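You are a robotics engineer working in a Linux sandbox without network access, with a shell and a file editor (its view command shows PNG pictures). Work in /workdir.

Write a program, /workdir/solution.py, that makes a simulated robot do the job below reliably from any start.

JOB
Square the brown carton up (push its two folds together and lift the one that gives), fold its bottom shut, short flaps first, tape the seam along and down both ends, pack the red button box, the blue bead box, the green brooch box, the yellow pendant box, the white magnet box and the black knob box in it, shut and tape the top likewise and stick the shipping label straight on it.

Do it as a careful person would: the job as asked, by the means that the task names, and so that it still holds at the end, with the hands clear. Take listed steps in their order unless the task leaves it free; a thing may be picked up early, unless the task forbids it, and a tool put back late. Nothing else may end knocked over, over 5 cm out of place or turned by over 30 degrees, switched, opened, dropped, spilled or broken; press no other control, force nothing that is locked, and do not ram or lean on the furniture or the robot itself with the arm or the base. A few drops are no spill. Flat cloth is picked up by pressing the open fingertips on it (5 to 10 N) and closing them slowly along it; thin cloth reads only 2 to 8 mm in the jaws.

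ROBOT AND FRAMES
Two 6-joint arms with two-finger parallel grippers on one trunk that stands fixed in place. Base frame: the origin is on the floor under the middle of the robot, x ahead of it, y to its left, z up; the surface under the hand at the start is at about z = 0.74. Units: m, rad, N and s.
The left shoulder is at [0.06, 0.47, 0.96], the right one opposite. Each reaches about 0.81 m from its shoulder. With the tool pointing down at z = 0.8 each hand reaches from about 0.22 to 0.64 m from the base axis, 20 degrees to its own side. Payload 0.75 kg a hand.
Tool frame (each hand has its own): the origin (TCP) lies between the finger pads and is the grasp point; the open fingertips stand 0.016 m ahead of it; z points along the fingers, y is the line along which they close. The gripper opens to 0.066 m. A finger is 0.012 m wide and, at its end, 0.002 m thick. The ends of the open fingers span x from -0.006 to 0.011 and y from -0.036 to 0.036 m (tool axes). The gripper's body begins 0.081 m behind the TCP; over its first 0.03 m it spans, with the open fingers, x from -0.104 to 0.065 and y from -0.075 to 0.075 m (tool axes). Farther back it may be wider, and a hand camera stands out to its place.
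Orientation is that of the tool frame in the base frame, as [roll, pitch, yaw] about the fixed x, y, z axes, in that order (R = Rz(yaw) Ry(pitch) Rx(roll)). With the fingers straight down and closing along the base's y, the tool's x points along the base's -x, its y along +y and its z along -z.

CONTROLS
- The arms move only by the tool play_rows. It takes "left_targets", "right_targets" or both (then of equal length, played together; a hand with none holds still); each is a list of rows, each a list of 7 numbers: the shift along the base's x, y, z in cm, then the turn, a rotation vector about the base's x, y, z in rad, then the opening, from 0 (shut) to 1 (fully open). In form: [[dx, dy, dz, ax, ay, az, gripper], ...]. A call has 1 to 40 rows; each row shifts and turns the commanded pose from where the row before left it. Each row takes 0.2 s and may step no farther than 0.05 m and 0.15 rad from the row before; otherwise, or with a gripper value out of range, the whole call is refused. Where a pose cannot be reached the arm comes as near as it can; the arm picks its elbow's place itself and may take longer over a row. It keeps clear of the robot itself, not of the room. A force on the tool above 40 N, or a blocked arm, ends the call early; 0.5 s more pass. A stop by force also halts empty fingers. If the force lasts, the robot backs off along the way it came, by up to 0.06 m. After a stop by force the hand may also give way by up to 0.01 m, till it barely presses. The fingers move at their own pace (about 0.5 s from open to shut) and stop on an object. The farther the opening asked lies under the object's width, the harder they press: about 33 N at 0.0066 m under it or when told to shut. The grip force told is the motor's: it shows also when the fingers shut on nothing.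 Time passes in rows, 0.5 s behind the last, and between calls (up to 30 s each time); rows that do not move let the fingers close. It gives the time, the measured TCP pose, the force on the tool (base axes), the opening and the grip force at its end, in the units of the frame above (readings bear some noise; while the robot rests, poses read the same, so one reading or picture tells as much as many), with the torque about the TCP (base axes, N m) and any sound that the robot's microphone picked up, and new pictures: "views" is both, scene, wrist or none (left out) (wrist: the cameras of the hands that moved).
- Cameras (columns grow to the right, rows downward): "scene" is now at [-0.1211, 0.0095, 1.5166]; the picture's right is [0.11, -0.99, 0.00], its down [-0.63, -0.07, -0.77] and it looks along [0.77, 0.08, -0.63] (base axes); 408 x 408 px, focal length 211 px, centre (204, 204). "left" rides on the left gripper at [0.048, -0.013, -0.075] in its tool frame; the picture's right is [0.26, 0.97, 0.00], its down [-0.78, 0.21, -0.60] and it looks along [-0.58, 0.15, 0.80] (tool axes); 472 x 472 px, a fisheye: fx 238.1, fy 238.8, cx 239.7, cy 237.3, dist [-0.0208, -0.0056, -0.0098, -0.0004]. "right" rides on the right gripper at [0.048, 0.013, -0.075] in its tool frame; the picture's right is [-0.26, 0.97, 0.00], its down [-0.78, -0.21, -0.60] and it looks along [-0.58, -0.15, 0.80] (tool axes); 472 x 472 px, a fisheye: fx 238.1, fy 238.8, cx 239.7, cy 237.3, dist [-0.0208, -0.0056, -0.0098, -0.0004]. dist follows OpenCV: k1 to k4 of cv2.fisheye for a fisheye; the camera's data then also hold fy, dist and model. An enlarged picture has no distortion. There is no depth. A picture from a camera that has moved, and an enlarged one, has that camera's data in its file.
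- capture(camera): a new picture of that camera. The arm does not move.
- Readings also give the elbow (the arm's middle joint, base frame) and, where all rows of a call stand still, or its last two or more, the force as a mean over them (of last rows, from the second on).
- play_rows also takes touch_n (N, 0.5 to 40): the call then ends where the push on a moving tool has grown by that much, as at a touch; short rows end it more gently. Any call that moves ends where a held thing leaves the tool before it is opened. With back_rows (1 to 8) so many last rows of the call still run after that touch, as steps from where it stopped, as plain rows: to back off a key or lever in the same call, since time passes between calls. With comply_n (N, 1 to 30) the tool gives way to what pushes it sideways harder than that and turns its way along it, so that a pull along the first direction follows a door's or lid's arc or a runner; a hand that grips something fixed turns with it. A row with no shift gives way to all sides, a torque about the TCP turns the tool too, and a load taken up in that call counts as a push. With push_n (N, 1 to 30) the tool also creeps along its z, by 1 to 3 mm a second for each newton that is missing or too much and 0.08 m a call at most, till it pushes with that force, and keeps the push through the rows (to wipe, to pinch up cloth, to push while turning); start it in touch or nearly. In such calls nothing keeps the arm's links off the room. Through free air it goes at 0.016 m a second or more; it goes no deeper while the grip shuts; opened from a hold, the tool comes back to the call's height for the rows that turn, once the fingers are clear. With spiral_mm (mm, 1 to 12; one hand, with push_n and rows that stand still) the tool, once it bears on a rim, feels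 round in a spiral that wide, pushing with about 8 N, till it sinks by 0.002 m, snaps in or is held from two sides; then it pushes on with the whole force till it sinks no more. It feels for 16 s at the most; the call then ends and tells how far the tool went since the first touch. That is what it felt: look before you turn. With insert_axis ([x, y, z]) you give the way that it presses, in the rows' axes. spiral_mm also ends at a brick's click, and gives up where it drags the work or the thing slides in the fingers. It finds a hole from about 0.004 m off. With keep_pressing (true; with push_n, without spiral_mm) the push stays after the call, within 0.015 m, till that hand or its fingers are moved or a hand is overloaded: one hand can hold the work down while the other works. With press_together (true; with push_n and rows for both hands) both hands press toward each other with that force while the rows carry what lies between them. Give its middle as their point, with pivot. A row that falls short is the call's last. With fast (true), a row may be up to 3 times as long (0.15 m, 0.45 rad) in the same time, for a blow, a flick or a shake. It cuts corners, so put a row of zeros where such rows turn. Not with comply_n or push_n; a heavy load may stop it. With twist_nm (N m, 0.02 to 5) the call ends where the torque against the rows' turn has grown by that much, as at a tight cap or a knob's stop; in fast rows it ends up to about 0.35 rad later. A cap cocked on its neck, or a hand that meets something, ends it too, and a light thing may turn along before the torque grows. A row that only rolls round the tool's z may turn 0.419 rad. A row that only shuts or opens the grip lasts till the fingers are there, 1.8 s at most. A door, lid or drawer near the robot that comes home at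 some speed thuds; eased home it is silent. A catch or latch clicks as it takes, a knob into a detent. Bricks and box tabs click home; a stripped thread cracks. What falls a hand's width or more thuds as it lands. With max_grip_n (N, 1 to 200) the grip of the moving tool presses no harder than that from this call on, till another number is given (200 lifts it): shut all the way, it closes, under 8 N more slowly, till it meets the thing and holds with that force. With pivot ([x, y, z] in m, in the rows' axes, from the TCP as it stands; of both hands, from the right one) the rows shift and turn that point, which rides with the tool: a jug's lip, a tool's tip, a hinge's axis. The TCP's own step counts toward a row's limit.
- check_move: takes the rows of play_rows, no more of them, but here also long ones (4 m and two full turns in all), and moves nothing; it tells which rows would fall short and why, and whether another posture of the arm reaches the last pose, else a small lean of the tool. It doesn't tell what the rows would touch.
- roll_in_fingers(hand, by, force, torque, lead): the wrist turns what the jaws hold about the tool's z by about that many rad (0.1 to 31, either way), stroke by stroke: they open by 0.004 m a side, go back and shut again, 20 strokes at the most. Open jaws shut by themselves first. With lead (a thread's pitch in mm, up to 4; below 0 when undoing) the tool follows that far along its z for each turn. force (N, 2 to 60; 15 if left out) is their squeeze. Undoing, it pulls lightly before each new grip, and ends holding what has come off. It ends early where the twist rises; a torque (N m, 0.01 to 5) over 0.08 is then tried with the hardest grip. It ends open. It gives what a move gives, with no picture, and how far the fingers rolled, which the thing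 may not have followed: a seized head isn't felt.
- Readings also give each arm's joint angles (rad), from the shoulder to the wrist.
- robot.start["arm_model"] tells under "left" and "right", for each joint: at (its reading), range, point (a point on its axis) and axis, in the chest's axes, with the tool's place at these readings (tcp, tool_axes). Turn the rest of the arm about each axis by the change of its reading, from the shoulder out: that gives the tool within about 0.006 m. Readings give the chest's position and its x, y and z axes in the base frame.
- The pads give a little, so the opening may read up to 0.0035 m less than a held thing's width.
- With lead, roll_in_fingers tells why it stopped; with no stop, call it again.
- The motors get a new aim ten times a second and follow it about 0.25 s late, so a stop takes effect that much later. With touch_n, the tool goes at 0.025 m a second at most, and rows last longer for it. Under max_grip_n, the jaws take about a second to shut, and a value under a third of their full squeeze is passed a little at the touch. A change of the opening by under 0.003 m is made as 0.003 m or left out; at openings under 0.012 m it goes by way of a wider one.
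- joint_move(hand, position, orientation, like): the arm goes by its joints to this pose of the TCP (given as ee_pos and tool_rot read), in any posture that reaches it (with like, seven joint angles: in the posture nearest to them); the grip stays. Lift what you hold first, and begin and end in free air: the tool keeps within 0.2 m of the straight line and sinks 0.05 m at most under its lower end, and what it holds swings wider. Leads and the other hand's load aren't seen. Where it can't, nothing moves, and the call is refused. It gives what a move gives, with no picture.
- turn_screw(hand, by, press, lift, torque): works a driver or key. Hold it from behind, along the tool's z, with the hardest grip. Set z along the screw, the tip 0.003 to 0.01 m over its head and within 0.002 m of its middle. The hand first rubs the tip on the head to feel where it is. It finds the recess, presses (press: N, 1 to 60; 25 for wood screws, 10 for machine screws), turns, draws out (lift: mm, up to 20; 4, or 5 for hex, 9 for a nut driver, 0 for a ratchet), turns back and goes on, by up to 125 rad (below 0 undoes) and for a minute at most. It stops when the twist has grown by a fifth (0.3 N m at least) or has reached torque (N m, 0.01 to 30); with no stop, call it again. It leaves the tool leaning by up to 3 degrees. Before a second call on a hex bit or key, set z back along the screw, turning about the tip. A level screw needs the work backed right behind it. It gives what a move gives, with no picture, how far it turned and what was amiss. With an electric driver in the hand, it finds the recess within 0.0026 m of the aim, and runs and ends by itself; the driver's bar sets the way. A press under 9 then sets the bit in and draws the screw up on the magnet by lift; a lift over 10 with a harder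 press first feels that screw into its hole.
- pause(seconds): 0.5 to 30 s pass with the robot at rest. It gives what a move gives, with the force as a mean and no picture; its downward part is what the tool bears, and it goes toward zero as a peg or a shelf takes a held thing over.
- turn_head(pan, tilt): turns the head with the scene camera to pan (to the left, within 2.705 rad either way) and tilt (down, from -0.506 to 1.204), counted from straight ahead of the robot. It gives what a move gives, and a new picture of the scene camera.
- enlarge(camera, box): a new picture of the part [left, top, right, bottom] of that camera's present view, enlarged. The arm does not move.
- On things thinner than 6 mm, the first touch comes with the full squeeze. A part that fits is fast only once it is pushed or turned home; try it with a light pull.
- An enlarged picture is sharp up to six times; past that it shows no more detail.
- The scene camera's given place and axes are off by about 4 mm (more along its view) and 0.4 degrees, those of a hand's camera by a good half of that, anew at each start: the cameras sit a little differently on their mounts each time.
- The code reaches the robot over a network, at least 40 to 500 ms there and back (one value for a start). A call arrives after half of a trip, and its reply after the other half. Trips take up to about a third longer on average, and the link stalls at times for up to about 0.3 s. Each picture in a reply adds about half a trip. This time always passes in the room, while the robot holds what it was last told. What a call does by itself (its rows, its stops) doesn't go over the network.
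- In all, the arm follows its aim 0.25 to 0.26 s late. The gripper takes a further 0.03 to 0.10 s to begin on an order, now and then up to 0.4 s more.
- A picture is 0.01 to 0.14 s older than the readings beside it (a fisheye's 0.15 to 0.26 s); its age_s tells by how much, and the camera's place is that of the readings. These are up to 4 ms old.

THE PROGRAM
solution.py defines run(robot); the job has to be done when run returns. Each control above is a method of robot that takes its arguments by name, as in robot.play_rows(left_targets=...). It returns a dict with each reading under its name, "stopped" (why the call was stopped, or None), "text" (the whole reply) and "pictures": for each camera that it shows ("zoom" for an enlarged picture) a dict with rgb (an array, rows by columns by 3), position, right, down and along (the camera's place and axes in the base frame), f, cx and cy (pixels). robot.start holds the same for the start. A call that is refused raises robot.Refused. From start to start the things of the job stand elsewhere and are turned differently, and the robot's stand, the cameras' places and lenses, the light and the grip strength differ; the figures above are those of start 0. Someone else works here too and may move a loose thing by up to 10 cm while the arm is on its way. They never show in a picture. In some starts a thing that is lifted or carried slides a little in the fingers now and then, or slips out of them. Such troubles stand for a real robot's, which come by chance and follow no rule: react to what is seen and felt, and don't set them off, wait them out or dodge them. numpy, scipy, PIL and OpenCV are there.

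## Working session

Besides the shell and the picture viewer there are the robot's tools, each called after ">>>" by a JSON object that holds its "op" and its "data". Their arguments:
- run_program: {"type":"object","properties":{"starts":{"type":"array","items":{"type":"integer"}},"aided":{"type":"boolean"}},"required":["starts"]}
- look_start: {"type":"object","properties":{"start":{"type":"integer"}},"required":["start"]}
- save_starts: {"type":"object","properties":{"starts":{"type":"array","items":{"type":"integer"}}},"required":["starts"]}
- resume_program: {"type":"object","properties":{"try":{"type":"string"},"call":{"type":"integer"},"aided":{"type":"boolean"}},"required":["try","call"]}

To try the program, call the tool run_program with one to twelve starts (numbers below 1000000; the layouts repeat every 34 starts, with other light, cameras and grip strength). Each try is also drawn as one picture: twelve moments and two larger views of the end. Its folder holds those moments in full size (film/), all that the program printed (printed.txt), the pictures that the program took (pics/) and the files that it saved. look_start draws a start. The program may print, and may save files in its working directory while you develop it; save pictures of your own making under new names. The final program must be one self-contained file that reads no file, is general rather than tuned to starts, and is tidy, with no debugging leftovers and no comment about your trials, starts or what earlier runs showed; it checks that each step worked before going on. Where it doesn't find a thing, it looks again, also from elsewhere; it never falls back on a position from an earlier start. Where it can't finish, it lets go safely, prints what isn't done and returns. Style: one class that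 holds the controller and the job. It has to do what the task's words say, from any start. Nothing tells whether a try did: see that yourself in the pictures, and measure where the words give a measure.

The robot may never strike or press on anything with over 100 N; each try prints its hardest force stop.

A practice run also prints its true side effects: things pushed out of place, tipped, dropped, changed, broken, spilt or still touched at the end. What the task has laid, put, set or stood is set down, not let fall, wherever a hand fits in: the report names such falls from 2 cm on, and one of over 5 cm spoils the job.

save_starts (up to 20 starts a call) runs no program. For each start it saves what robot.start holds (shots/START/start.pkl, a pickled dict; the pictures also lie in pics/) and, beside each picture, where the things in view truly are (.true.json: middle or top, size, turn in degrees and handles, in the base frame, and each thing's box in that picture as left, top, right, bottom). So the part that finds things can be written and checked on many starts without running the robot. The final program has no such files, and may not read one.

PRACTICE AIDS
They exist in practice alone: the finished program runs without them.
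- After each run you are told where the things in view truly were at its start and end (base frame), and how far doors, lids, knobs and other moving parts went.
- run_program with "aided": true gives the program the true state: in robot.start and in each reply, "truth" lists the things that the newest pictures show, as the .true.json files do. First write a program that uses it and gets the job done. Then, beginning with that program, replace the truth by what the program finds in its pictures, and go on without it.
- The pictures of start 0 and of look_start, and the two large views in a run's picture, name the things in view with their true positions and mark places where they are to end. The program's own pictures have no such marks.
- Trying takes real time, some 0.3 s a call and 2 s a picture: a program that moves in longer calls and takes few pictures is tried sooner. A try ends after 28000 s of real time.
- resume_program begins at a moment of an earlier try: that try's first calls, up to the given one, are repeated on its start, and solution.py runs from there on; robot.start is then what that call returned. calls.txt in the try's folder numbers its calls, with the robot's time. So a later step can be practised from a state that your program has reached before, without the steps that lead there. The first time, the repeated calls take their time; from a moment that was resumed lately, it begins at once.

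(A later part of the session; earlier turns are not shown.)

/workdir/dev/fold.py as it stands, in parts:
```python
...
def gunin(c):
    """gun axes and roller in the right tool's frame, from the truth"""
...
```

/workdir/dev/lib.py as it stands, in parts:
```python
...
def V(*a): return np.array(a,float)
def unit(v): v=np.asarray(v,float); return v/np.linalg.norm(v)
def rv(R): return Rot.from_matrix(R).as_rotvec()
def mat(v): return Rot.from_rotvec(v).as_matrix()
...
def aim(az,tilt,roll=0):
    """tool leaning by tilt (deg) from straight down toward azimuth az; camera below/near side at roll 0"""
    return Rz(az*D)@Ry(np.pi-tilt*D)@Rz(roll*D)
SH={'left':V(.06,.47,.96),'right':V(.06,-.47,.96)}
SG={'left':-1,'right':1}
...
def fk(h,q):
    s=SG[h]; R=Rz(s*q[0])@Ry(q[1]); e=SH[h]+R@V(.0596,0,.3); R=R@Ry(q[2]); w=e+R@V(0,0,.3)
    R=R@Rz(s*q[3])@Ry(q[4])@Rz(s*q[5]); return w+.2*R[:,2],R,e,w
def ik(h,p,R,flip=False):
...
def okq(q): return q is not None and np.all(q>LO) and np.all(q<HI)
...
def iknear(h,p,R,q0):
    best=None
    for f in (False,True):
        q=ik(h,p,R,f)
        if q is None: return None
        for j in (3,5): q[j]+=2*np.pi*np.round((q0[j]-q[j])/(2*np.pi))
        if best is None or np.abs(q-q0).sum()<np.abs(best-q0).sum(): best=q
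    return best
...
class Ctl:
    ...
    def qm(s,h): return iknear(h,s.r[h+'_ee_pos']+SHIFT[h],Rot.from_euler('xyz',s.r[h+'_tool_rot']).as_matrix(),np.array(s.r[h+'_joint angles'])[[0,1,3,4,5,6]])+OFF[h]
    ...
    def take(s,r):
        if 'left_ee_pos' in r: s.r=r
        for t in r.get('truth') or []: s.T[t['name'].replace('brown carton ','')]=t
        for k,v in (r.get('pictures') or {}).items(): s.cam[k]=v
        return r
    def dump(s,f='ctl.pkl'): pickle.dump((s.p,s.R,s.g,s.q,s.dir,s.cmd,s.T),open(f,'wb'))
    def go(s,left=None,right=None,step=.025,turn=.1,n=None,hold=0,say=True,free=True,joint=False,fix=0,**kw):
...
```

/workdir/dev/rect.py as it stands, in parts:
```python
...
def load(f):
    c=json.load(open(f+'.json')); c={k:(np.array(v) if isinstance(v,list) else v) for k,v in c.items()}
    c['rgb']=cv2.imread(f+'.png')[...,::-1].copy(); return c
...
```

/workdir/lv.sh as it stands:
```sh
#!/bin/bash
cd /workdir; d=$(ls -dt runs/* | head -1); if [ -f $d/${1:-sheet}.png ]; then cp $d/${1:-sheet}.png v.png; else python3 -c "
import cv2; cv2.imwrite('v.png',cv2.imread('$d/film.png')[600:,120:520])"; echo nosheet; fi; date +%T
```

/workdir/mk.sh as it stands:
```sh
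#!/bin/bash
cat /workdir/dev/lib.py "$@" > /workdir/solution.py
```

>>> {"op": "resume_program", "data": {"try": "044_start4", "call": 146, "aided": true}}

```text
start 4: the program ran to its end; ended at 184 s after 33 calls; force stops 0; side effects: tape gun is still touched; carton back bottom is still touched; carton front bottom is still touched; picture: runs/046_start4/film.png
truly, at the start (base frame, m): red button box middle [0.395, 0.397, 0.769], turned -87.0 degrees; brown carton inside top [0.423, 0.1, 0.818], turned -90.0 degrees; blue bead box middle [0.395, 0.303, 0.769], turned -94.0 degrees; green brooch box middle [0.485, 0.397, 0.769], turned -89.0 degrees; yellow pendant box middle [0.485, 0.303, 0.769], turned -87.0 degrees; white magnet box middle [0.575, 0.397, 0.769], turned -94.0 degrees; black knob box middle [0.575, 0.303, 0.769], turned -89.0 degrees; shipping label middle [0.5, -0.407, 0.827], turned -90.0 degrees; brown carton back bottom flap middle [0.379, -0.05, 0.751], turned to 0.0 degrees (shut 90.0, open 0.0); brown carton front bottom flap middle [0.379, 0.1, 0.742], turned to 0.0 degrees (shut 90.0, open 0.0); brown carton left bottom flap middle [0.383, 0.13, 0.748], turned to 0.0 degrees (shut 90.0, open 0.0); brown carton back wall middle [0.466, -0.05, 0.751], turned to 178.0 degrees (shut 90.0, open 0.0); brown carton left wall middle [0.465, 0.13, 0.748], turned to 2.0 degrees (shut 90.0, open 0.0); brown carton back top flap middle [0.552, -0.05, 0.751], turned to 0.0 degrees (shut 90.0, open 0.0); brown carton front top flap middle [0.552, 0.1, 0.742], turned to 0.0 degrees (shut 90.0, open 0.0); brown carton left top flap middle [0.548, 0.13, 0.748], turned to 0.0 degrees (shut 90.0, open 0.0)
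truly, at the end (base frame, m): brown carton middle [0.384, 0.025, 0.864], turned -35.0 degrees; red button box middle [0.395, 0.397, 0.769], turned -87.0 degrees; brown carton inside top [0.429, 0.088, 0.906], turned -35.0 degrees; blue bead box middle [0.395, 0.303, 0.769], turned -94.0 degrees; green brooch box middle [0.485, 0.397, 0.769], turned -89.0 degrees; yellow pendant box middle [0.485, 0.303, 0.769], turned -87.0 degrees; white magnet box middle [0.575, 0.397, 0.769], turned -94.0 degrees; black knob box middle [0.575, 0.303, 0.769], turned -89.0 degrees; shipping label middle [0.5, -0.407, 0.827], turned -90.0 degrees; brown carton left bottom flap middle [0.373, 0.127, 0.908], turned to 90.0 degrees (shut 90.0, open 0.0); red tape gun middle [0.52, 0.03, 1.052], turned -42.0 degrees; brown carton left wall middle [0.342, 0.15, 0.864], turned to 89.8 degrees (shut 90.0, open 0.0); brown carton front bottom flap middle [0.407, 0.056, 0.913], turned to 89.6 degrees (shut 90.0, open 0.0); brown carton back bottom flap middle [0.452, 0.119, 0.912], turned to 90.3 degrees (shut 90.0, open 0.0); brown carton back wall middle [0.474, 0.15, 0.864], turned to 90.2 degrees (shut 90.0, open 0.0); brown carton right bottom flap middle [0.485, 0.048, 0.908], turned to 90.0 degrees (shut 90.0, open 0.0)
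truly, parts that move: brown carton back bottom flap turns from 90 (shut) to 0 (open) degrees: 0 at the start, 0 to 90.3 on the way, 90.3 at the end; brown carton front bottom flap turns from 90 (shut) to 0 (open) degrees: 0 at the start, 0 to 89.6 on the way, 89.6 at the end; brown carton left bottom flap turns from 90 (shut) to 0 (open) degrees: 0 at the start, 0 to 90 on the way, 90 at the end; brown carton back wall turns from 90 (shut) to 0 (open) degrees: 178 at the start, 90.1 to 178 on the way, 90.2 at the end; brown carton left wall turns from 90 (shut) to 0 (open) degrees: 2 at the start, 2 to 89.9 on the way, 89.8 at the end; brown carton back top flap turns from 90 (shut) to 0 (open) degrees: 0 at the start, 0 to 0 on the way, 0 at the end; brown carton front top flap turns from 90 (shut) to 0 (open) degrees: 0 at the start, 0 to 0 on the way, 0 at the end; brown carton left top flap turns from 90 (shut) to 0 (open) degrees: 0 at the start, 0 to 0 on the way, 0 at the end
t159 r[ 468 -279  771] e[ 2 -1  1] r0.3 F[-6 -3  5] w45.9/0
t160 r[ 469 -279  771] e[ 3 -1  1] r0.6 F[6 1 4] w45.9/0
t162 r[ 467 -277  771] e[1 1 1] r0.3 F[6 1 6] w21.8/33
   gun in tool [ 36. -19.   4.] [-51.  -2. -31.] beta 22.2 yaw -0.1
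t167 r[ 508 -192 1092] e[  2   6 -19] r3.2 F[ 0 -1 -8] w21.8/33
   gun in tool [ 39. -15.   6.] [-45.   3. -34.] beta 25.4 yaw -0.6
t171 r[ 582  -69 1099] e[-1 -1 -1] r0.9 F[-12  -5  -7] w21.8/34
   gun in tool [ 39. -15.   8.] [-45.   3. -32.] beta 25.4 yaw -0.3
t172 r[ 603  -23 1037] e[-2 -1 -4] r0.3 F[-12  -7  -5] w21.8/33
t173 r[ 605  -22 1043] e[1 1 2] r0.4 F[-13  -7  -7] w21.8/33
   gun in tool [ 40. -15.   7.] [-45.   2. -34.] beta 25.4 yaw -0.2
t176 r[ 586   -8 1025] e[  8  -6 -16] r1.7 F[15  7 -4] w21.8/33
   gun in tool [ 40. -15.   7.] [-45.   3. -33.] beta 25.1 yaw -0.6
    C[0.385, 0.025, 0.864] yaw-35.0 tilt90 bbf=90 bw=90 fbf=89 in[0.429, 0.088, 0.906] -35.0 lbf=90 lw=90 rbf=90
t179 r[ 586   -6 1067] e[  9  -5 -21] r2.4 F[10  3 -5] w21.8/33
   gun in tool [ 39. -15.   7.] [-45.   3. -34.] beta 26.1 yaw -0.6
t183 r[ 501   53 1079] e[ 36 -23 -18] r9.3 F[16 -2 -6] w26.6/33
   STOP ['heard: rip']
   gun in tool [ 32. -24.   7.] [-45.  19. -30.] beta 25.4 yaw -16.5
    C[0.384, 0.025, 0.864] yaw-35.0 tilt90 bbf=90 bw=90 fbf=90 in[0.429, 0.088, 0.906] -35.0 lbf=90 lw=90 rbf=90
```

```bash
cd /workdir && ./lv.sh; tail -1 $(ls -dt runs/* | head -1)/calls.txt
```

```text
14:47:06
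179 183.7 s capture
```

View /workdir/v.png

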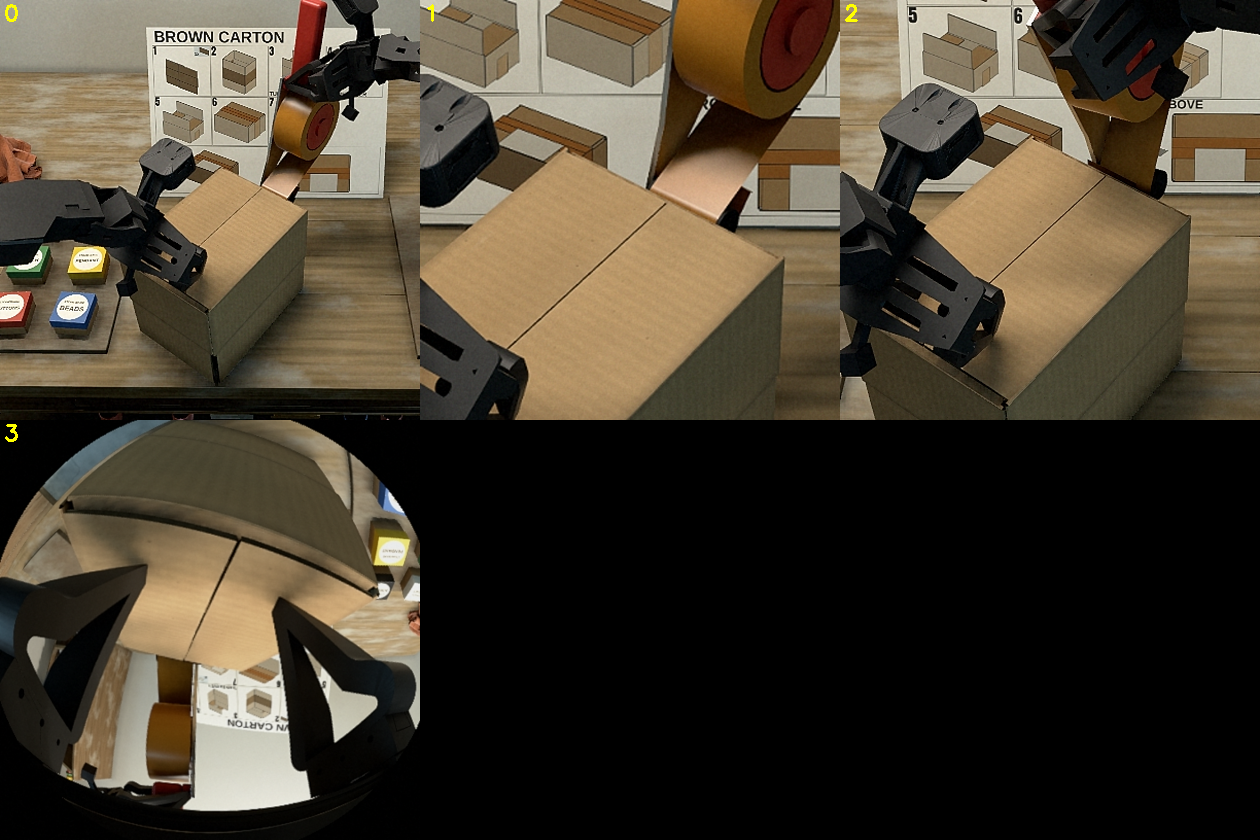

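```bash
cd /workdir
cat > dev/e24.py <<'E'
def main(c):
    global PLAY
    PLAY=PLAY*0; rng=np.random.default_rng(1); log=[]
    def rec(tag):
        log.append((tag,{h:(iknear(h,*c.cmd[h],c.qm(h)),c.qm(h),np.r_[c.r[h+'_ft_force'],c.r[h+'_ft_torque']]) for h in SH})); pickle.dump(log,open('log.pkl','wb'))
    rec('start')
    def rnd(h,gun):
        s=-SG[h]
        for i in range(500):
            if gun and h=='right': p=V(rng.uniform(.3,.55),rng.uniform(-.25,0),rng.uniform(1.05,1.15)); R=aim(rng.uniform(45,70),rng.uniform(45,65),rng.uniform(-40,20))
            else: p=V(rng.uniform(.3,.52),s*rng.uniform(.2 if not gun else .3,.45),rng.uniform(.92,1.08)); R=aim(-s*rng.uniform(0,90),rng.uniform(0,45),rng.uniform(-30,30))
            q=ik(h,p,R)
            if okq(q) and q[4]>.35 and q[2]>.7: return (p,R,None)
        raise RuntimeError
    def batch(n,gun):
        for i in range(n):
            c.go(left=rnd('left',gun),right=rnd('right',gun),joint=True,free=False,say=False,step=.04,turn=.14); rec(('big',gun))
            d={h:unit(rng.normal(size=3)) for h in SH}
            for k in range(2):
                c.go(**{h:(c.p[h]+.012*d[h],None,None) for h in SH},free=False,say=False); rec(('small',gun))
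            if i%4==0: c.take(c.robot.pause(seconds=1.5)); rec(('pause',gun))
    batch(16,0)
    c.go(right=(V(.3,-.45,1.05),aim(0,0),.7),joint=True,free=False,say=False); c.take(c.robot.turn_head(pan=-.3,tilt=.8))
    if not MOCK and 'red tape gun' not in c.T: return
    H=(V(.41,-.278,.781) if MOCK else np.array(c.T['red tape gun']['handles'][0]))+V(.05,0,0); R=aim(0,22,180)
    c.go(right=[(V(.36,-.27,1.0),aim(90,5),.7),(H-.08*R[:,2],R,.7)],free=False,say=False); c.go(right=(H+V(0,0,-.015),R,.7),free=False,step=.012)
    c.go(right=(None,None,0),hold=4,free=False)
    c.go(right=[(H+V(0,0,.1),R,0),(H+V(.02,.02,.24),aim(45,45,-80),0),(H+V(.04,.08,.35),aim(50,65,0),0)],joint=True,step=.035,turn=.14,free=False); gunin(c)
    batch(12,1); gunin(c)
E
./mk.sh dev/sq.py dev/fold.py dev/e24.py; for s in 4 10; do timeout 100 python3 dev/mock.py $s; done
```

```text
mock ok 111 s 98 calls
mock ok 111 s 98 calls
```

>>> {"op": "run_program", "data": {"starts": [4,10,16], "aided": true}}

```text
start 4: the program ran to its end; ended at 136 s after 101 calls; force stops 0; side effects: tape gun is still touched; picture: runs/047_start4/film.png
truly, at the start (base frame, m): red button box middle [0.395, 0.397, 0.769], turned -87.0 degrees; brown carton inside top [0.423, 0.1, 0.818], turned -90.0 degrees; blue bead box middle [0.395, 0.303, 0.769], turned -94.0 degrees; green brooch box middle [0.485, 0.397, 0.769], turned -89.0 degrees; yellow pendant box middle [0.485, 0.303, 0.769], turned -87.0 degrees; white magnet box middle [0.575, 0.397, 0.769], turned -94.0 degrees; black knob box middle [0.575, 0.303, 0.769], turned -89.0 degrees; shipping label middle [0.5, -0.407, 0.827], turned -90.0 degrees; brown carton back bottom flap middle [0.379, -0.05, 0.751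], turned to 0.0 degrees (shut 90.0, open 0.0); brown carton front bottom flap middle [0.379, 0.1, 0.742], turned to 0.0 degrees (shut 90.0, open 0.0); brown carton left bottom flap middle [0.383, 0.13, 0.748], turned to 0.0 degrees (shut 90.0, open 0.0); brown carton back wall middle [0.466, -0.05, 0.751], turned to 178.0 degrees (shut 90.0, open 0.0); brown carton left wall middle [0.465, 0.13, 0.748], turned to 2.0 degrees (shut 90.0, open 0.0); brown carton back top flap middle [0.552, -0.05, 0.751], turned to 0.0 degrees (shut 90.0, open 0.0); brown carton front top flap middle [0.552, 0.1, 0.742], turned to 0.0 degrees (shut 90.0, open 0.0); brown carton left top flap middle [0.548, 0.13, 0.748], turned to 0.0 degrees (shut 90.0, open 0.0)
truly, at the end (base frame, m): red button box middle [0.395, 0.397, 0.769], turned -87.0 degrees; brown carton inside top [0.423, 0.1, 0.818], turned -90.0 degrees; blue bead box middle [0.395, 0.303, 0.769], turned -94.0 degrees; green brooch box middle [0.485, 0.397, 0.769], turned -89.0 degrees; yellow pendant box middle [0.485, 0.303, 0.769], turned -87.0 degrees; white magnet box middle [0.575, 0.397, 0.769], turned -94.0 degrees; black knob box middle [0.575, 0.303, 0.769], turned -89.0 degrees; shipping label middle [0.5, -0.407, 0.827], turned -90.0 degrees; red tape gun middle [0.342, -0.167, 1.038], turned 1.0 degrees; order board middle [0.485, 0.35, 0.746], turned -90.0 degrees; brown carton left wall middle [0.465, 0.13, 0.748], turned to 2.0 degrees (shut 90.0, open 0.0); brown carton back bottom flap middle [0.379, -0.05, 0.751], turned to 0.0 degrees (shut 90.0, open 0.0); brown carton left bottom flap middle [0.383, 0.13, 0.748], turned to 0.0 degrees (shut 90.0, open 0.0); brown carton left top flap middle [0.548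, 0.13, 0.748], turned to 0.0 degrees (shut 90.0, open 0.0); orange t-shirt middle [0.709, 0.571, 0.775], its own corners (two of the hem, then the upper outer ends) [[0.629, 0.576, 0.742], [0.706, 0.595, 0.741], [0.726, 0.471, 0.741], [0.649, 0.643, 0.743]], the middle of its top edge [0.802, 0.519, 0.742], 18% lying open; brown carton back wall middle [0.466, -0.05, 0.751], turned to 178.0 degrees (shut 90.0, open 0.0)
truly, parts that move: brown carton back bottom flap turns from 90 (shut) to 0 (open) degrees: 0 at the start, 0 to 0 on the way, 0 at the end; brown carton front bottom flap turns from 90 (shut) to 0 (open) degrees: 0 at the start, 0 to 0 on the way, 0 at the end; brown carton left bottom flap turns from 90 (shut) to 0 (open) degrees: 0 at the start, 0 to 0 on the way, 0 at the end; brown carton back wall turns from 90 (shut) to 0 (open) degrees: 178 at the start, 178 to 178 on the way, 178 at the end; brown carton left wall turns from 90 (shut) to 0 (open) degrees: 2 at the start, 2 to 2 on the way, 2 at the end; brown carton back top flap turns from 90 (shut) to 0 (open) degrees: 0 at the start, 0 to 0 on the way, 0 at the end; brown carton front top flap turns from 90 (shut) to 0 (open) degrees: 0 at the start, 0 to 0 on the way, 0 at the end; brown carton left top flap turns from 90 (shut) to 0 (open) degrees: 0 at the start, 0 to 0 on the way, 0 at the end
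t80 r[ 453 -280  776] e[-7 -3 10] r2.8 F[-5 -3  3] w46.6/0
t82 r[ 454 -280  776] e[-6 -3  9] r2.8 F[-7 -4  5] w21.8/33
t87 r[ 504 -197 1111] e[  4   0 -20] r4.1 F[ 0  0 -8] w21.8/33
   gun in tool [ 43. -18.  31.] [-21.   1. -36.] beta 46.2 yaw -1.1
   gun in tool [ 42. -18.  35.] [-23.   1. -31.] beta 45.5 yaw -1.2

start 10: the program ran to its end; ended at 136 s after 101 calls; force stops 0; side effects: tape gun is still touched; picture: runs/047_start10/film.png
truly, at the start (base frame, m): red button box middle [0.337, 0.368, 0.769], turned -85.0 degrees; brown carton inside top [0.392, 0.075, 0.818], turned -94.0 degrees; blue bead box middle [0.34, 0.274, 0.769], turned -92.0 degrees; green brooch box middle [0.427, 0.371, 0.769], turned -87.0 degrees; yellow pendant box middle [0.43, 0.277, 0.769], turned -85.0 degrees; white magnet box middle [0.517, 0.374, 0.769], turned -92.0 degrees; black knob box middle [0.52, 0.28, 0.769], turned -87.0 degrees; shipping label middle [0.449, -0.414, 0.827], turned -88.0 degrees; brown carton back bottom flap middle [0.338, -0.071, 0.751], turned to 0.0 degrees (shut 90.0, open 0.0); brown carton front bottom flap middle [0.348, 0.078, 0.742], turned to 0.0 degrees (shut 90.0, open 0.0); brown carton back wall middle [0.424, -0.077, 0.751], turned to 178.0 degrees (shut 90.0, open 0.0); brown carton left bottom flap middle [0.354, 0.108, 0.748], turned to 0.0 degrees (shut 90.0, open 0.0); brown carton left wall middle [0.436, 0.102, 0.748], turned to 2.0 degrees (shut 90.0, open 0.0); brown carton back top flap middle [0.51, -0.083, 0.751], turned to 0.0 degrees (shut 90.0, open 0.0); brown carton front top flap middle [0.52, 0.066, 0.742], turned to 0.0 degrees (shut 90.0, open 0.0); brown carton left top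 flap middle [0.518, 0.097, 0.748], turned to 0.0 degrees (shut 90.0, open 0.0)
truly, at the end (base frame, m): red button box middle [0.337, 0.368, 0.769], turned -85.0 degrees; brown carton inside top [0.392, 0.075, 0.818], turned -94.0 degrees; blue bead box middle [0.34, 0.274, 0.769], turned -92.0 degrees; green brooch box middle [0.427, 0.371, 0.769], turned -87.0 degrees; yellow pendant box middle [0.43, 0.277, 0.769], turned -85.0 degrees; white magnet box middle [0.517, 0.374, 0.769], turned -92.0 degrees; black knob box middle [0.52, 0.28, 0.769], turned -87.0 degrees; shipping label middle [0.449, -0.414, 0.827], turned -88.0 degrees; red tape gun middle [0.339, -0.167, 1.037], turned 10.0 degrees; order board middle [0.429, 0.324, 0.746], turned -88.0 degrees; brown carton back bottom flap middle [0.338, -0.071, 0.751], turned to 0.0 degrees (shut 90.0, open 0.0); orange t-shirt middle [0.659, 0.571, 0.775], its own corners (two of the hem, then the upper outer ends) [[0.579, 0.576, 0.742], [0.656, 0.595, 0.741], [0.676, 0.471, 0.741], [0.599, 0.643, 0.743]], the middle of its top edge [0.752, 0.519, 0.742], 18% lying open; brown carton back wall middle [0.424, -0.077, 0.751], turned to 178.0 degrees (shut 90.0, open 0.0); brown carton left wall middle [0.436, 0.102, 0.748], turned to 2.0 degrees (shut 90.0, open 0.0); brown carton left top flap middle [0.518, 0.097, 0.748], turned to 0.0 degrees (shut 90.0, open 0.0); brown carton left bottom flap middle [0.354, 0.108, 0.748], turned to 0.0 degrees (shut 90.0, open 0.0)
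truly, parts that move: brown carton back bottom flap turns from 90 (shut) to 0 (open) degrees: 0 at the start, 0 to 0 on the way, 0 at the end; brown carton front bottom flap turns from 90 (shut) to 0 (open) degrees: 0 at the start, 0 to 0 on the way, 0 at the end; brown carton back wall turns from 90 (shut) to 0 (open) degrees: 178 at the start, 178 to 178 on the way, 178 at the end; brown carton left bottom flap turns from 90 (shut) to 0 (open) degrees: 0 at the start, 0 to 0 on the way, 0 at the end; brown carton left wall turns from 90 (shut) to 0 (open) degrees: 2 at the start, 2 to 2 on the way, 2 at the end; brown carton back top flap turns from 90 (shut) to 0 (open) degrees: 0 at the start, 0 to 0 on the way, 0 at the end; brown carton front top flap turns from 90 (shut) to 0 (open) degrees: 0 at the start, 0 to 0 on the way, 0 at the end; brown carton left top flap turns from 90 (shut) to 0 (open) degrees: 0 at the start, 0 to 0 on the way, 0 at the end
t81 r[ 400 -289  778] e[-6 -2 12] r2.5 F[-4 -3  4] w45.0/0
t82 r[ 400 -288  778] e[-6 -1 12] r2.2 F[-4 -2  3] w21.9/33
t88 r[ 448 -207 1114] e[  2   0 -17] r3.8 F[ 1  1 -8] w21.8/33
   gun in tool [ 39. -17.  35.] [-22.  -3. -37.] beta 49.7 yaw 1.6
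   gun in tool [ 42. -16.  34.] [-19.  -2. -38.] beta 49.8 yaw 2.1

start 16: the program ran to its end; ended at 152 s after 101 calls; force stops 0; side effects: tape gun is still touched; picture: runs/047_start16/film.png
truly, at the start (base frame, m): brown carton middle [0.428, 0.102, 0.742], turned -81.0 degrees; red button box middle [0.384, 0.389, 0.769], turned -85.0 degrees; brown carton inside top [0.386, 0.096, 0.818], turned -81.0 degrees; blue bead box middle [0.387, 0.295, 0.769], turned -92.0 degrees; green brooch box middle [0.474, 0.392, 0.769], turned -87.0 degrees; yellow pendant box middle [0.477, 0.298, 0.769], turned -85.0 degrees; white magnet box middle [0.564, 0.396, 0.769], turned -92.0 degrees; black knob box middle [0.567, 0.302, 0.769], turned -87.0 degrees; shipping label middle [0.477, -0.406, 0.827], turned -88.0 degrees; brown carton front bottom flap middle [0.342, 0.089, 0.742], turned to 0.0 degrees (shut 90.0, open 0.0); brown carton back bottom flap middle [0.366, -0.059, 0.751], turned to 0.0 degrees (shut 90.0, open 0.0); brown carton left bottom flap middle [0.341, 0.119, 0.748], turned to 0.0 degrees (shut 90.0, open 0.0); order board middle [0.475, 0.345, 0.746], turned -88.0 degrees; brown carton left wall middle [0.423, 0.132, 0.748], turned to 2.0 degrees (shut 90.0, open 0.0); brown carton back wall middle [0.451, -0.046, 0.751], turned to 178.0 degrees (shut 90.0, open 0.0); brown carton left top flap middle [0.504, 0.145, 0.748], turned to 0.0 degrees (shut 90.0, open 0.0)
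truly, at the end (base frame, m): brown carton middle [0.428, 0.102, 0.742], turned -81.0 degrees; red button box middle [0.384, 0.389, 0.769], turned -85.0 degrees; brown carton inside top [0.386, 0.096, 0.818], turned -81.0 degrees; blue bead box middle [0.387, 0.295, 0.769], turned -92.0 degrees; green brooch box middle [0.474, 0.392, 0.769], turned -87.0 degrees; yellow pendant box middle [0.477, 0.298, 0.769], turned -85.0 degrees; white magnet box middle [0.564, 0.396, 0.769], turned -92.0 degrees; black knob box middle [0.567, 0.302, 0.769], turned -87.0 degrees; shipping label middle [0.477, -0.406, 0.827], turned -88.0 degrees; red tape gun middle [0.341, -0.169, 1.033], turned 12.0 degrees; order board middle [0.475, 0.345, 0.746], turned -88.0 degrees; brown carton left top flap middle [0.504, 0.145, 0.748], turned to 0.0 degrees (shut 90.0, open 0.0); brown carton left wall middle [0.423, 0.132, 0.748], turned to 2.0 degrees (shut 90.0, open 0.0); brown carton back bottom flap middle [0.366, -0.059, 0.751], turned to 0.0 degrees (shut 90.0, open 0.0); orange t-shirt middle [0.709, 0.571, 0.775], its own corners (two of the hem, then the upper outer ends) [[0.629, 0.576, 0.742], [0.706, 0.595, 0.741], [0.726, 0.471, 0.741], [0.649, 0.643, 0.743]], the middle of its top edge [0.802, 0.519, 0.742], 18% lying open; brown carton left bottom flap middle [0.341, 0.119, 0.748], turned to 0.0 degrees (shut 90.0, open 0.0)
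truly, parts that move: brown carton front bottom flap turns from 90 (shut) to 0 (open) degrees: 0 at the start, 0 to 0 on the way, 0 at the end; brown carton back bottom flap turns from 90 (shut) to 0 (open) degrees: 0 at the start, 0 to 0 on the way, 0 at the end; brown carton left bottom flap turns from 90 (shut) to 0 (open) degrees: 0 at the start, 0 to 0 on the way, 0 at the end; brown carton left wall turns from 90 (shut) to 0 (open) degrees: 2 at the start, 2 to 2 on the way, 2 at the end; brown carton back wall turns from 90 (shut) to 0 (open) degrees: 178 at the start, 178 to 178 on the way, 178 at the end; brown carton left top flap turns from 90 (shut) to 0 (open) degrees: 0 at the start, 0 to 0 on the way, 0 at the end; brown carton front top flap turns from 90 (shut) to 0 (open) degrees: 0 at the start, 0 to 0 on the way, 0 at the end; brown carton back top flap turns from 90 (shut) to 0 (open) degrees: 0 at the start, 0 to 0 on the way, 0 at the end
t89 r[ 425 -282  777] e[-8 -3 11] r2.3 F[-4 -2  3] w45.0/0
t91 r[ 427 -281  776] e[-6 -2 10] r2.5 F[-4 -3  2] w21.8/33
t97 r[ 477 -199 1111] e[  4   0 -20] r3.8 F[ 2 -1 -7] w21.7/33
   gun in tool [ 40. -19.  33.] [-18.  -7. -40.] beta 51.5 yaw 2.6
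   gun in tool [ 46. -16.  37.] [-16.  -3. -35.] beta 49.2 yaw 2.0
```

```bash
cd /workdir && cat > /tmp/k.py <<'E'
import sys; sys.path.insert(0,'/workdir/dev')
from lib import *
import matplotlib; matplotlib.use('Agg'); import matplotlib.pyplot as plt
E
python3 /tmp/k.py 2>&1 | tail -1; cat > /tmp/k.py <<'E'
import sys; sys.path.insert(0,'/workdir/dev')
from lib import *
def jac(h,q):
    p,R=fk(h,q)[:2]; J=np.zeros((6,6))
    for i in range(6):
        a,B=fk(h,q+1e-6*np.eye(6)[i])[:2]; J[:,i]=np.r_[a-p,rv(B@R.T)]/1e-6
    return J
for st in(4,10,16):
  L=pickle.load(open(f'/workdir/runs/047_start{st}/log.pkl','rb'))
  for h in SH:
    tag=[l[0] for l in L[1:]]; qc,q,W=[np.array([l[1][h][i] for l in L]) for i in range(3)]
    mv=np.diff(q,axis=0); qc,q,W=qc[1:],q[1:],W[1:]
    tau=np.array([-jac(h,a).T@w for a,w in zip(q,W)]); e=qc-q
    free=np.array([not(t[1] and h=='right') and t[0]!='pause' for t in tag])
    print(st,h)
    for j in range(6):
        A=np.c_[tau[:,j],np.ones(len(e))]; k=np.linalg.lstsq(A,e[:,j],rcond=None)[0]; r1=np.std(e[:,j]-A@k)
        m=free&(np.abs(mv[:,j])>.003); up=m&(mv[:,j]>0); dn=m&(mv[:,j]<0)
        print('  j%d K=%.0f off=%.4f res=%.4f | e+ %.4f(%.4f) e- %.4f(%.4f) | tau+ %.2f(%.2f) tau- %.2f(%.2f)'%(j,1/k[0],k[1],r1,e[up,j].mean(),e[up,j].std(),e[dn,j].mean(),e[dn,j].std(),tau[up,j].mean(),tau[up,j].std(),tau[dn,j].mean(),tau[dn,j].std()))
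E
python3 /tmp/k.py
```

```text
ModuleNotFoundError: No module named 'matplotlib'
4 left
  j0 K=260 off=0.0056 res=0.0060 | e+ 0.0089(0.0053) e- 0.0020(0.0049) | tau+ 0.14(0.41) tau- -0.08(0.46)
  j1 K=-244 off=-0.0095 res=0.0139 | e+ 0.0055(0.0075) e- -0.0178(0.0084) | tau+ -0.51(0.60) tau- -0.10(0.51)
  j2 K=234 off=-0.0027 res=0.0071 | e+ 0.0064(0.0061) e- -0.0128(0.0084) | tau+ 2.04(0.49) tau- -2.37(0.55)
  j3 K=-291 off=-0.0099 res=0.0098 | e+ -0.0081(0.0100) e- -0.0134(0.0095) | tau+ 0.05(0.28) tau- 0.09(0.19)
  j4 K=-631 off=-0.0041 res=0.0098 | e+ -0.0011(0.0080) e- -0.0071(0.0109) | tau+ -0.43(1.15) tau- 0.73(0.99)
  j5 K=13 off=0.0089 res=0.0107 | e+ 0.0124(0.0108) e- 0.0054(0.0107) | tau+ 0.01(0.03) tau- -0.00(0.03)
4 right
  j0 K=254 off=0.0156 res=0.0068 | e+ 0.0175(0.0064) e- 0.0109(0.0062) | tau+ 0.31(0.45) tau- -0.12(0.32)
  j1 K=297 off=-0.0114 res=0.0179 | e+ 0.0056(0.0115) e- -0.0241(0.0080) | tau+ -0.51(0.48) tau- -0.08(0.65)
  j2 K=292 off=0.0337 res=0.0133 | e+ 0.0443(0.0097) e- 0.0141(0.0146) | tau+ 2.12(0.34) tau- -2.35(0.65)
  j3 K=71 off=-0.0292 res=0.0180 | e+ -0.0185(0.0107) e- -0.0375(0.0089) | tau+ 0.06(0.17) tau- -0.01(0.16)
  j4 K=-888 off=-0.0539 res=0.0200 | e+ -0.0414(0.0199) e- -0.0546(0.0196) | tau+ 0.05(1.33) tau- 0.12(1.23)
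  j5 K=21 off=0.0220 res=0.0228 | e+ 0.0306(0.0170) e- 0.0134(0.0171) | tau+ -0.01(0.02) tau- 0.00(0.03)
10 left
  j0 K=230 off=0.0054 res=0.0051 | e+ 0.0090(0.0040) e- 0.0014(0.0044) | tau+ 0.16(0.40) tau- -0.21(0.42)
  j1 K=-279 off=-0.0109 res=0.0150 | e+ 0.0044(0.0098) e- -0.0212(0.0073) | tau+ -0.30(0.78) tau- -0.11(0.57)
  j2 K=216 off=-0.0056 res=0.0060 | e+ 0.0056(0.0045) e- -0.0176(0.0070) | tau+ 2.21(0.51) tau- -2.46(0.59)
  j3 K=-356 off=-0.0091 res=0.0090 | e+ -0.0072(0.0100) e- -0.0136(0.0085) | tau+ 0.03(0.29) tau- 0.07(0.20)
  j4 K=-502 off=-0.0022 res=0.0092 | e+ 0.0016(0.0075) e- -0.0068(0.0088) | tau+ -0.40(1.23) tau- 0.72(1.04)
  j5 K=10 off=0.0087 res=0.0106 | e+ 0.0128(0.0100) e- 0.0047(0.0114) | tau+ -0.01(0.02) tau- 0.00(0.02)
10 right
  j0 K=255 off=0.0146 res=0.0055 | e+ 0.0172(0.0035) e- 0.0103(0.0031) | tau+ 0.25(0.39) tau- -0.03(0.28)
  j1 K=337 off=-0.0098 res=0.0175 | e+ 0.0075(0.0102) e- -0.0243(0.0079) | tau+ -0.55(0.49) tau- -0.17(0.56)
  j2 K=273 off=0.0325 res=0.0105 | e+ 0.0428(0.0075) e- 0.0151(0.0114) | tau+ 2.02(0.79) tau- -2.27(0.61)
  j3 K=59 off=-0.0264 res=0.0167 | e+ -0.0215(0.0113) e- -0.0369(0.0086) | tau+ 0.06(0.22) tau- -0.08(0.16)
  j4 K=-1627 off=-0.0540 res=0.0179 | e+ -0.0411(0.0191) e- -0.0557(0.0167) | tau+ 0.00(1.37) tau- 0.30(1.23)
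  j5 K=21 off=0.0201 res=0.0210 | e+ 0.0281(0.0150) e- 0.0180(0.0157) | tau+ -0.01(0.02) tau- -0.01(0.04)
16 left
  j0 K=291 off=0.0071 res=0.0053 | e+ 0.0104(0.0041) e- 0.0033(0.0046) | tau+ 0.07(0.43) tau- -0.22(0.45)
  j1 K=-1067 off=-0.0108 res=0.0145 | e+ 0.0043(0.0072) e- -0.0215(0.0069) | tau+ -0.37(0.74) tau- -0.20(0.48)
  j2 K=230 off=-0.0016 res=0.0059 | e+ 0.0078(0.0062) e- -0.0118(0.0055) | tau+ 2.01(0.47) tau- -2.26(0.54)
  j3 K=-187 off=-0.0120 res=0.0088 | e+ -0.0097(0.0084) e- -0.0164(0.0096) | tau+ 0.01(0.24) tau- 0.03(0.23)
  j4 K=-428 off=-0.0068 res=0.0102 | e+ -0.0018(0.0085) e- -0.0122(0.0101) | tau+ -0.23(1.17) tau- 0.59(1.04)
  j5 K=-65 off=0.0114 res=0.0109 | e+ 0.0167(0.0107) e- 0.0073(0.0101) | tau+ -0.00(0.03) tau- -0.00(0.02)
16 right
  j0 K=209 off=0.0154 res=0.0060 | e+ 0.0193(0.0059) e- 0.0115(0.0038) | tau+ 0.27(0.42) tau- -0.14(0.38)
  j1 K=240 off=-0.0083 res=0.0168 | e+ 0.0079(0.0105) e- -0.0237(0.0072) | tau+ -0.33(0.50) tau- -0.23(0.48)
  j2 K=308 off=0.0292 res=0.0119 | e+ 0.0380(0.0089) e- 0.0113(0.0128) | tau+ 1.81(0.26) tau- -2.02(0.46)
  j3 K=29 off=-0.0268 res=0.0157 | e+ -0.0211(0.0126) e- -0.0357(0.0093) | tau+ 0.05(0.18) tau- -0.02(0.11)
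  j4 K=16489 off=-0.0537 res=0.0190 | e+ -0.0408(0.0178) e- -0.0543(0.0196) | tau+ 0.12(1.16) tau- 0.12(1.09)
  j5 K=10 off=0.0212 res=0.0202 | e+ 0.0301(0.0152) e- 0.0176(0.0168) | tau+ 0.01(0.02) tau- 0.00(0.02)
```

```bash
cd /workdir && cat > /tmp/k.py <<'E'
import sys; sys.path.insert(0,'/workdir/dev')
from lib import *
from scipy.optimize import least_squares
def jac(h,q):
    p,R,_,w=fk(h,q); J=np.zeros((6,6)); Jw=np.zeros((3,6))
    for i in range(6):
        a,B,_,w2=fk(h,q+1e-6*np.eye(6)[i]); J[:,i]=np.r_[a-p,rv(B@R.T)]/1e-6; Jw[:,i]=(w2-w)/1e-6
    return J,Jw
for st in(4,10,16):
  L=pickle.load(open(f'/workdir/runs/047_start{st}/log.pkl','rb'))
  for h in SH:
    tag=[l[0] for l in L[1:]]; qc,q,W=[np.array([l[1][h][i] for l in L]) for i in range(3)]
    mv=np.diff(q,axis=0); qc,q,W=qc[1:],q[1:],W[1:]; P=[fk(h,a)[:2] for a in qc]; JJ=[jac(h,a) for a in q]
    gun=np.array([t[1] and h=='right' for t in tag],bool); ok=np.array([t[0]!='pause' for t in tag])
    # gravity torques of links
    ge=np.sin(q[:,1]+q[:,2]); gs=np.sin(q[:,1]+.196)
    tg=np.array([J[0].T@np.r_[0,0,-1,np.cross(fk(h,a)[1]@V(.04,-.018,.035),V(0,0,-1))] for J,a in zip(JJ,q)])*gun[:,None]
    def E(x): return np.array([iknear(h,p+x[:3],R@mat(x[3:6]),a)-a for (p,R),a in zip(P,q)])
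    M=(np.abs(mv)>.004)&ok[:,None]
    def res(x,full=False):
        e=E(x); r=(e-np.sign(mv)*x[6:12]+tg*x[12:18])*M
        return r if full else r.ravel()
    x=least_squares(res,np.zeros(18),loss='soft_l1',f_scale=.002).x; r=res(x,True); e=E(x)
    print(st,h,'off',x[:6],'\n   play',x[6:12],'rms',np.sqrt((r**2).sum(0)/M.sum(0)),'\n   w/K',x[12:])
    for t in('big','small'):
        m=np.array([a[0]==t for a in tag]); print('     ',t,[round(float(np.mean((e[:,j]*np.sign(mv[:,j]))[m&M[:,j]&~gun])),4) for j in range(6)])
    tau=np.array([-J[1].T@w[:3] for J,w in zip(JJ,W)]); tau2=np.array([-J[0][:3].T@w[:3] for J,w in zip(JJ,W)])
    for T in(tau,tau2): print('     K',[(round(1/k[0]),round(float(np.std(e[:,j]-T[:,j]*k[0])),4)) for j in range(3) for k in[np.polyfit(T[:,j],e[:,j],1)]])
    pz=[i for i,t in enumerate(tag) if t[0]=='pause']; print('     drift in pause',np.abs(mv[pz]).mean(0))
E
python3 /tmp/k.py
```

```text
4 left off [ 0.0006  0.0002  0.0022  0.006  -0.0108 -0.0014] 
   play [0.0034 0.0141 0.0073 0.0029 0.0035 0.0039] rms [0.0036 0.0107 0.0075 0.005  0.0053 0.0059] 
   w/K [0. 0. 0. 0. 0. 0.]
      big [0.0021, 0.0106, 0.0096, 0.0042, 0.0042, 0.0042]
      small [0.0043, 0.0156, 0.0082, 0.0022, 0.0034, 0.0037]
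     K [(81, 0.0043), (76, 0.0062), (118, 0.0055)]
     K [(295, 0.0047), (-220, 0.0133), (244, 0.0054)]
     drift in pause [0.0013 0.0011 0.0023 0.0018 0.0017 0.0015]Traceback (most recent call last):
  File "/tmp/k.py", line 23, in <module>
    x=least_squares(res,np.zeros(18),loss='soft_l1',f_scale=.002).x; r=res(x,True); e=E(x)
      ~~~~~~~~~~~~~^^^^^^^^^^^^^^^^^^^^^^^^^^^^^^^^^^^^^^^^^^^^^^
    return func(*args, **kwargs)
    result = trf(vector_fun.fun, vector_fun.jac, x0, f0, J0, lb, ub, ftol, xtol,
                 gtol, max_nfev, x_scale, loss_function, tr_solver,
                 tr_options.copy(), verbose, callback=callback_wrapped)
    return trf_no_bounds(
        fun, jac, x0, f0, J0, ftol, xtol, gtol, max_nfev, x_scale,
        loss_function, tr_solver, tr_options, verbose, callback=callback)
    f_new = fun(x_new)
    self._update_fun()
    ~~~~~~~~~~~~~~~~^^
    self.f = self.fun_wrapped(xp_copy(self.x))
             ~~~~~~~~~~~~~~~~^^^^^^^^^^^^^^^^^
    return np.atleast_1d(self.fun(x))
                         ~~~~~~~~^^^
    return self.f(x, *self.args, **self.kwargs)
           ~~~~~~^^^^^^^^^^^^^^^^^^^^^^^^^^^^^^
  File "/tmp/k.py", line 21, in res
    e=E(x); r=(e-np.sign(mv)*x[6:12]+tg*x[12:18])*M
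  File "/tmp/k.py", line 18, in E
    def E(x): return np.array([iknear(h,p+x[:3],R@mat(x[3:6]),a)-a for (p,R),a in zip(P,q)])
                               ~~~~~~~~~~~~~~~~~~~~~~~~~~~~~~~~~^~
TypeError: unsupported operand type(s) for -: 'NoneType' and 'float'
```

```bash
cd /workdir && cat > /tmp/k2.py <<'E'
exec(open('/tmp/k.py').read().split('for st in')[0])
np.set_printoptions(precision=1,suppress=True,linewidth=200)
L=pickle.load(open(f'/workdir/runs/047_start4/log.pkl','rb')); h='left'
tag=[l[0] for l in L[1:]]; qc,q,W=[np.array([l[1][h][i] for l in L]) for i in range(3)]
mv=np.diff(q,axis=0); mc=np.diff(qc,axis=0); qc,q,W=qc[1:],q[1:],W[1:]
for i in range(34):
    J,Jw=jac(h,q[i]); f=lambda a:' '.join('%5.0f'%x for x in a)
    print(tag[i][0][0],'|',f(mc[i,:3]*1e3),'|',f(mv[i,:3]*1e3),'| e',f((qc[i]-q[i])*1e3),'| tau',' '.join('%5.2f'%x for x in (-Jw.T@W[i,:3])[:3]),'| q',' '.join('%5.2f'%x for x in q[i,1:3]))
E
python3 /tmp/k2.py
```

```text
b |  -398   154   165 |  -404   159   147 | e     6    -5    19   -12   -26     7 | tau -0.38  0.80  1.05 | q  0.05  1.91
s |     5   -21    51 |    -0     1    52 | e    12   -27    17   -13   -25    13 | tau  0.20 -0.81  0.96 | q  0.05  1.97
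s |     5   -21    49 |     5   -13    47 | e    13   -34    19   -14   -26    13 | tau  0.22 -1.66  0.68 | q  0.04  2.01
p |     0     0     0 |     1    -1     3 | e    12   -33    16   -14   -21    12 | tau  0.18 -1.25  1.06 | q  0.04  2.02
b |   706  -267   -70 |   708  -286   -40 | e    10   -14   -14   -17    -3    17 | tau -0.10 -0.69 -0.88 | q -0.25  1.98
s |   -29   -20    38 |   -20   -21    19 | e     1   -13     5   -12    -4     8 | tau -0.22 -0.73  1.03 | q -0.27  2.00
s |   -31   -19    36 |   -34   -17    35 | e     5   -16     6   -12    -4    14 | tau -0.13 -0.87  0.95 | q -0.28  2.03
b |    88  -189   307 |    87  -202   313 | e     6    -3     0    -5     2    10 | tau  0.14 -0.71  1.10 | q -0.49  2.34
s |    -7   -38    -5 |     2   -36     1 | e    -3    -5    -6     3     8    -2 | tau -0.11 -0.83 -0.03 | q -0.52  2.35
s |    -7   -37    -7 |    -5   -39    -1 | e    -5    -3   -12     1     8     1 | tau -0.05 -0.94 -0.98 | q -0.56  2.34
b |  -227   333  -347 |  -238   326  -355 | e     5     4    -4    -4    -9    -2 | tau -0.10  0.62 -1.31 | q -0.24  1.99
s |    -0   -28    -7 |     1     0    -9 | e     4   -24    -2    -9    -5     4 | tau -0.10 -1.01 -1.14 | q -0.24  1.98
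s |    -0   -27    -9 |    -0   -27    -5 | e     4   -25    -6   -12    -6     5 | tau -0.11 -0.93 -1.11 | q -0.26  1.98
b |   -12   356  -239 |   -13   325  -225 | e     5     7   -19   -17     8    20 | tau  0.21  1.04 -0.87 | q  0.06  1.75
s |    -6   -38    30 |    -5    -3    12 | e     4   -28    -1   -10    18    11 | tau -0.24 -1.86  0.67 | q  0.06  1.76
s |    -6   -38    29 |    -5   -37    20 | e     2   -29     8   -11    10    12 | tau -0.28 -1.89  0.41 | q  0.02  1.78
p |     0     0     0 |     0    -1     1 | e     2   -28     7   -11    10    12 | tau  0.05 -1.84  0.60 | q  0.02  1.78
b |   136   225  -234 |   138   184  -201 | e     0    14   -27    12    14     3 | tau  0.14  0.74 -1.26 | q  0.21  1.58
s |    -9    24   -59 |    -2    24   -59 | e    -7    14   -27    12    11    -6 | tau -0.07  0.72 -1.13 | q  0.23  1.52
s |    -9    26   -62 |   -10    28   -58 | e    -5    12   -31    12    17    -6 | tau  0.11  0.61 -1.26 | q  0.26  1.47
b |   -98   131   -76 |  -102   143   -98 | e    -2     1    -8    -4    -4     1 | tau -0.11  0.72 -1.04 | q  0.40  1.37
s |   -19     5    20 |   -15     0    16 | e    -5     5    -4    -2     5    -5 | tau  0.01  0.99  1.10 | q  0.40  1.38
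s |   -19     6    18 |   -22     4    22 | e    -3     7    -8     0     7    -2 | tau -0.29  0.93  0.96 | q  0.40  1.40
b |   309  -558   682 |   303  -542   672 | e     4    -9     3    -3    -5     4 | tau  0.30 -1.18  1.13 | q -0.14  2.08
s |    18    -7    40 |    18   -10    41 | e     4    -5     2    -5    -7     1 | tau  0.27 -1.11  1.23 | q -0.15  2.12
s |    18    -5    39 |    17    -6    40 | e     4    -5     1    -6    -7     2 | tau  0.17 -0.70  1.29 | q -0.15  2.16
b |  -765   109  -154 |  -765    90  -138 | e     4    15   -16    -3   -10     5 | tau -0.14  0.67 -1.51 | q -0.06  2.02
s |     8   -30    -2 |    -2    -1    -2 | e    14   -14   -16   -10    -8    14 | tau  0.35 -1.40 -1.36 | q -0.07  2.02
s |     8   -29    -4 |    12   -29    -3 | e     9   -15   -17   -10    -4    11 | tau  0.19 -1.32 -1.36 | q -0.09  2.01
p |     0     0     0 |     1    -1     0 | e     9   -13   -17   -10    -5     9 | tau  0.03 -1.72 -1.33 | q -0.10  2.01
b |   196    40  -124 |   192    25  -136 | e    12     1    -4   -23   -14    22 | tau  0.08  1.10 -0.96 | q -0.07  1.88
s |     1    14   -50 |     1    13   -43 | e    12     3   -12   -23     0    24 | tau -0.06  0.58 -1.40 | q -0.06  1.84
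s |     1    15   -52 |    -1    14   -50 | e    15     3   -13   -24    -1    25 | tau  0.45  0.68 -1.23 | q -0.04  1.79
b |   160   332  -235 |   160   332  -241 | e    14     4    -7   -21    -4    12 | tau  0.33  0.76 -1.09 | q  0.29  1.54
```

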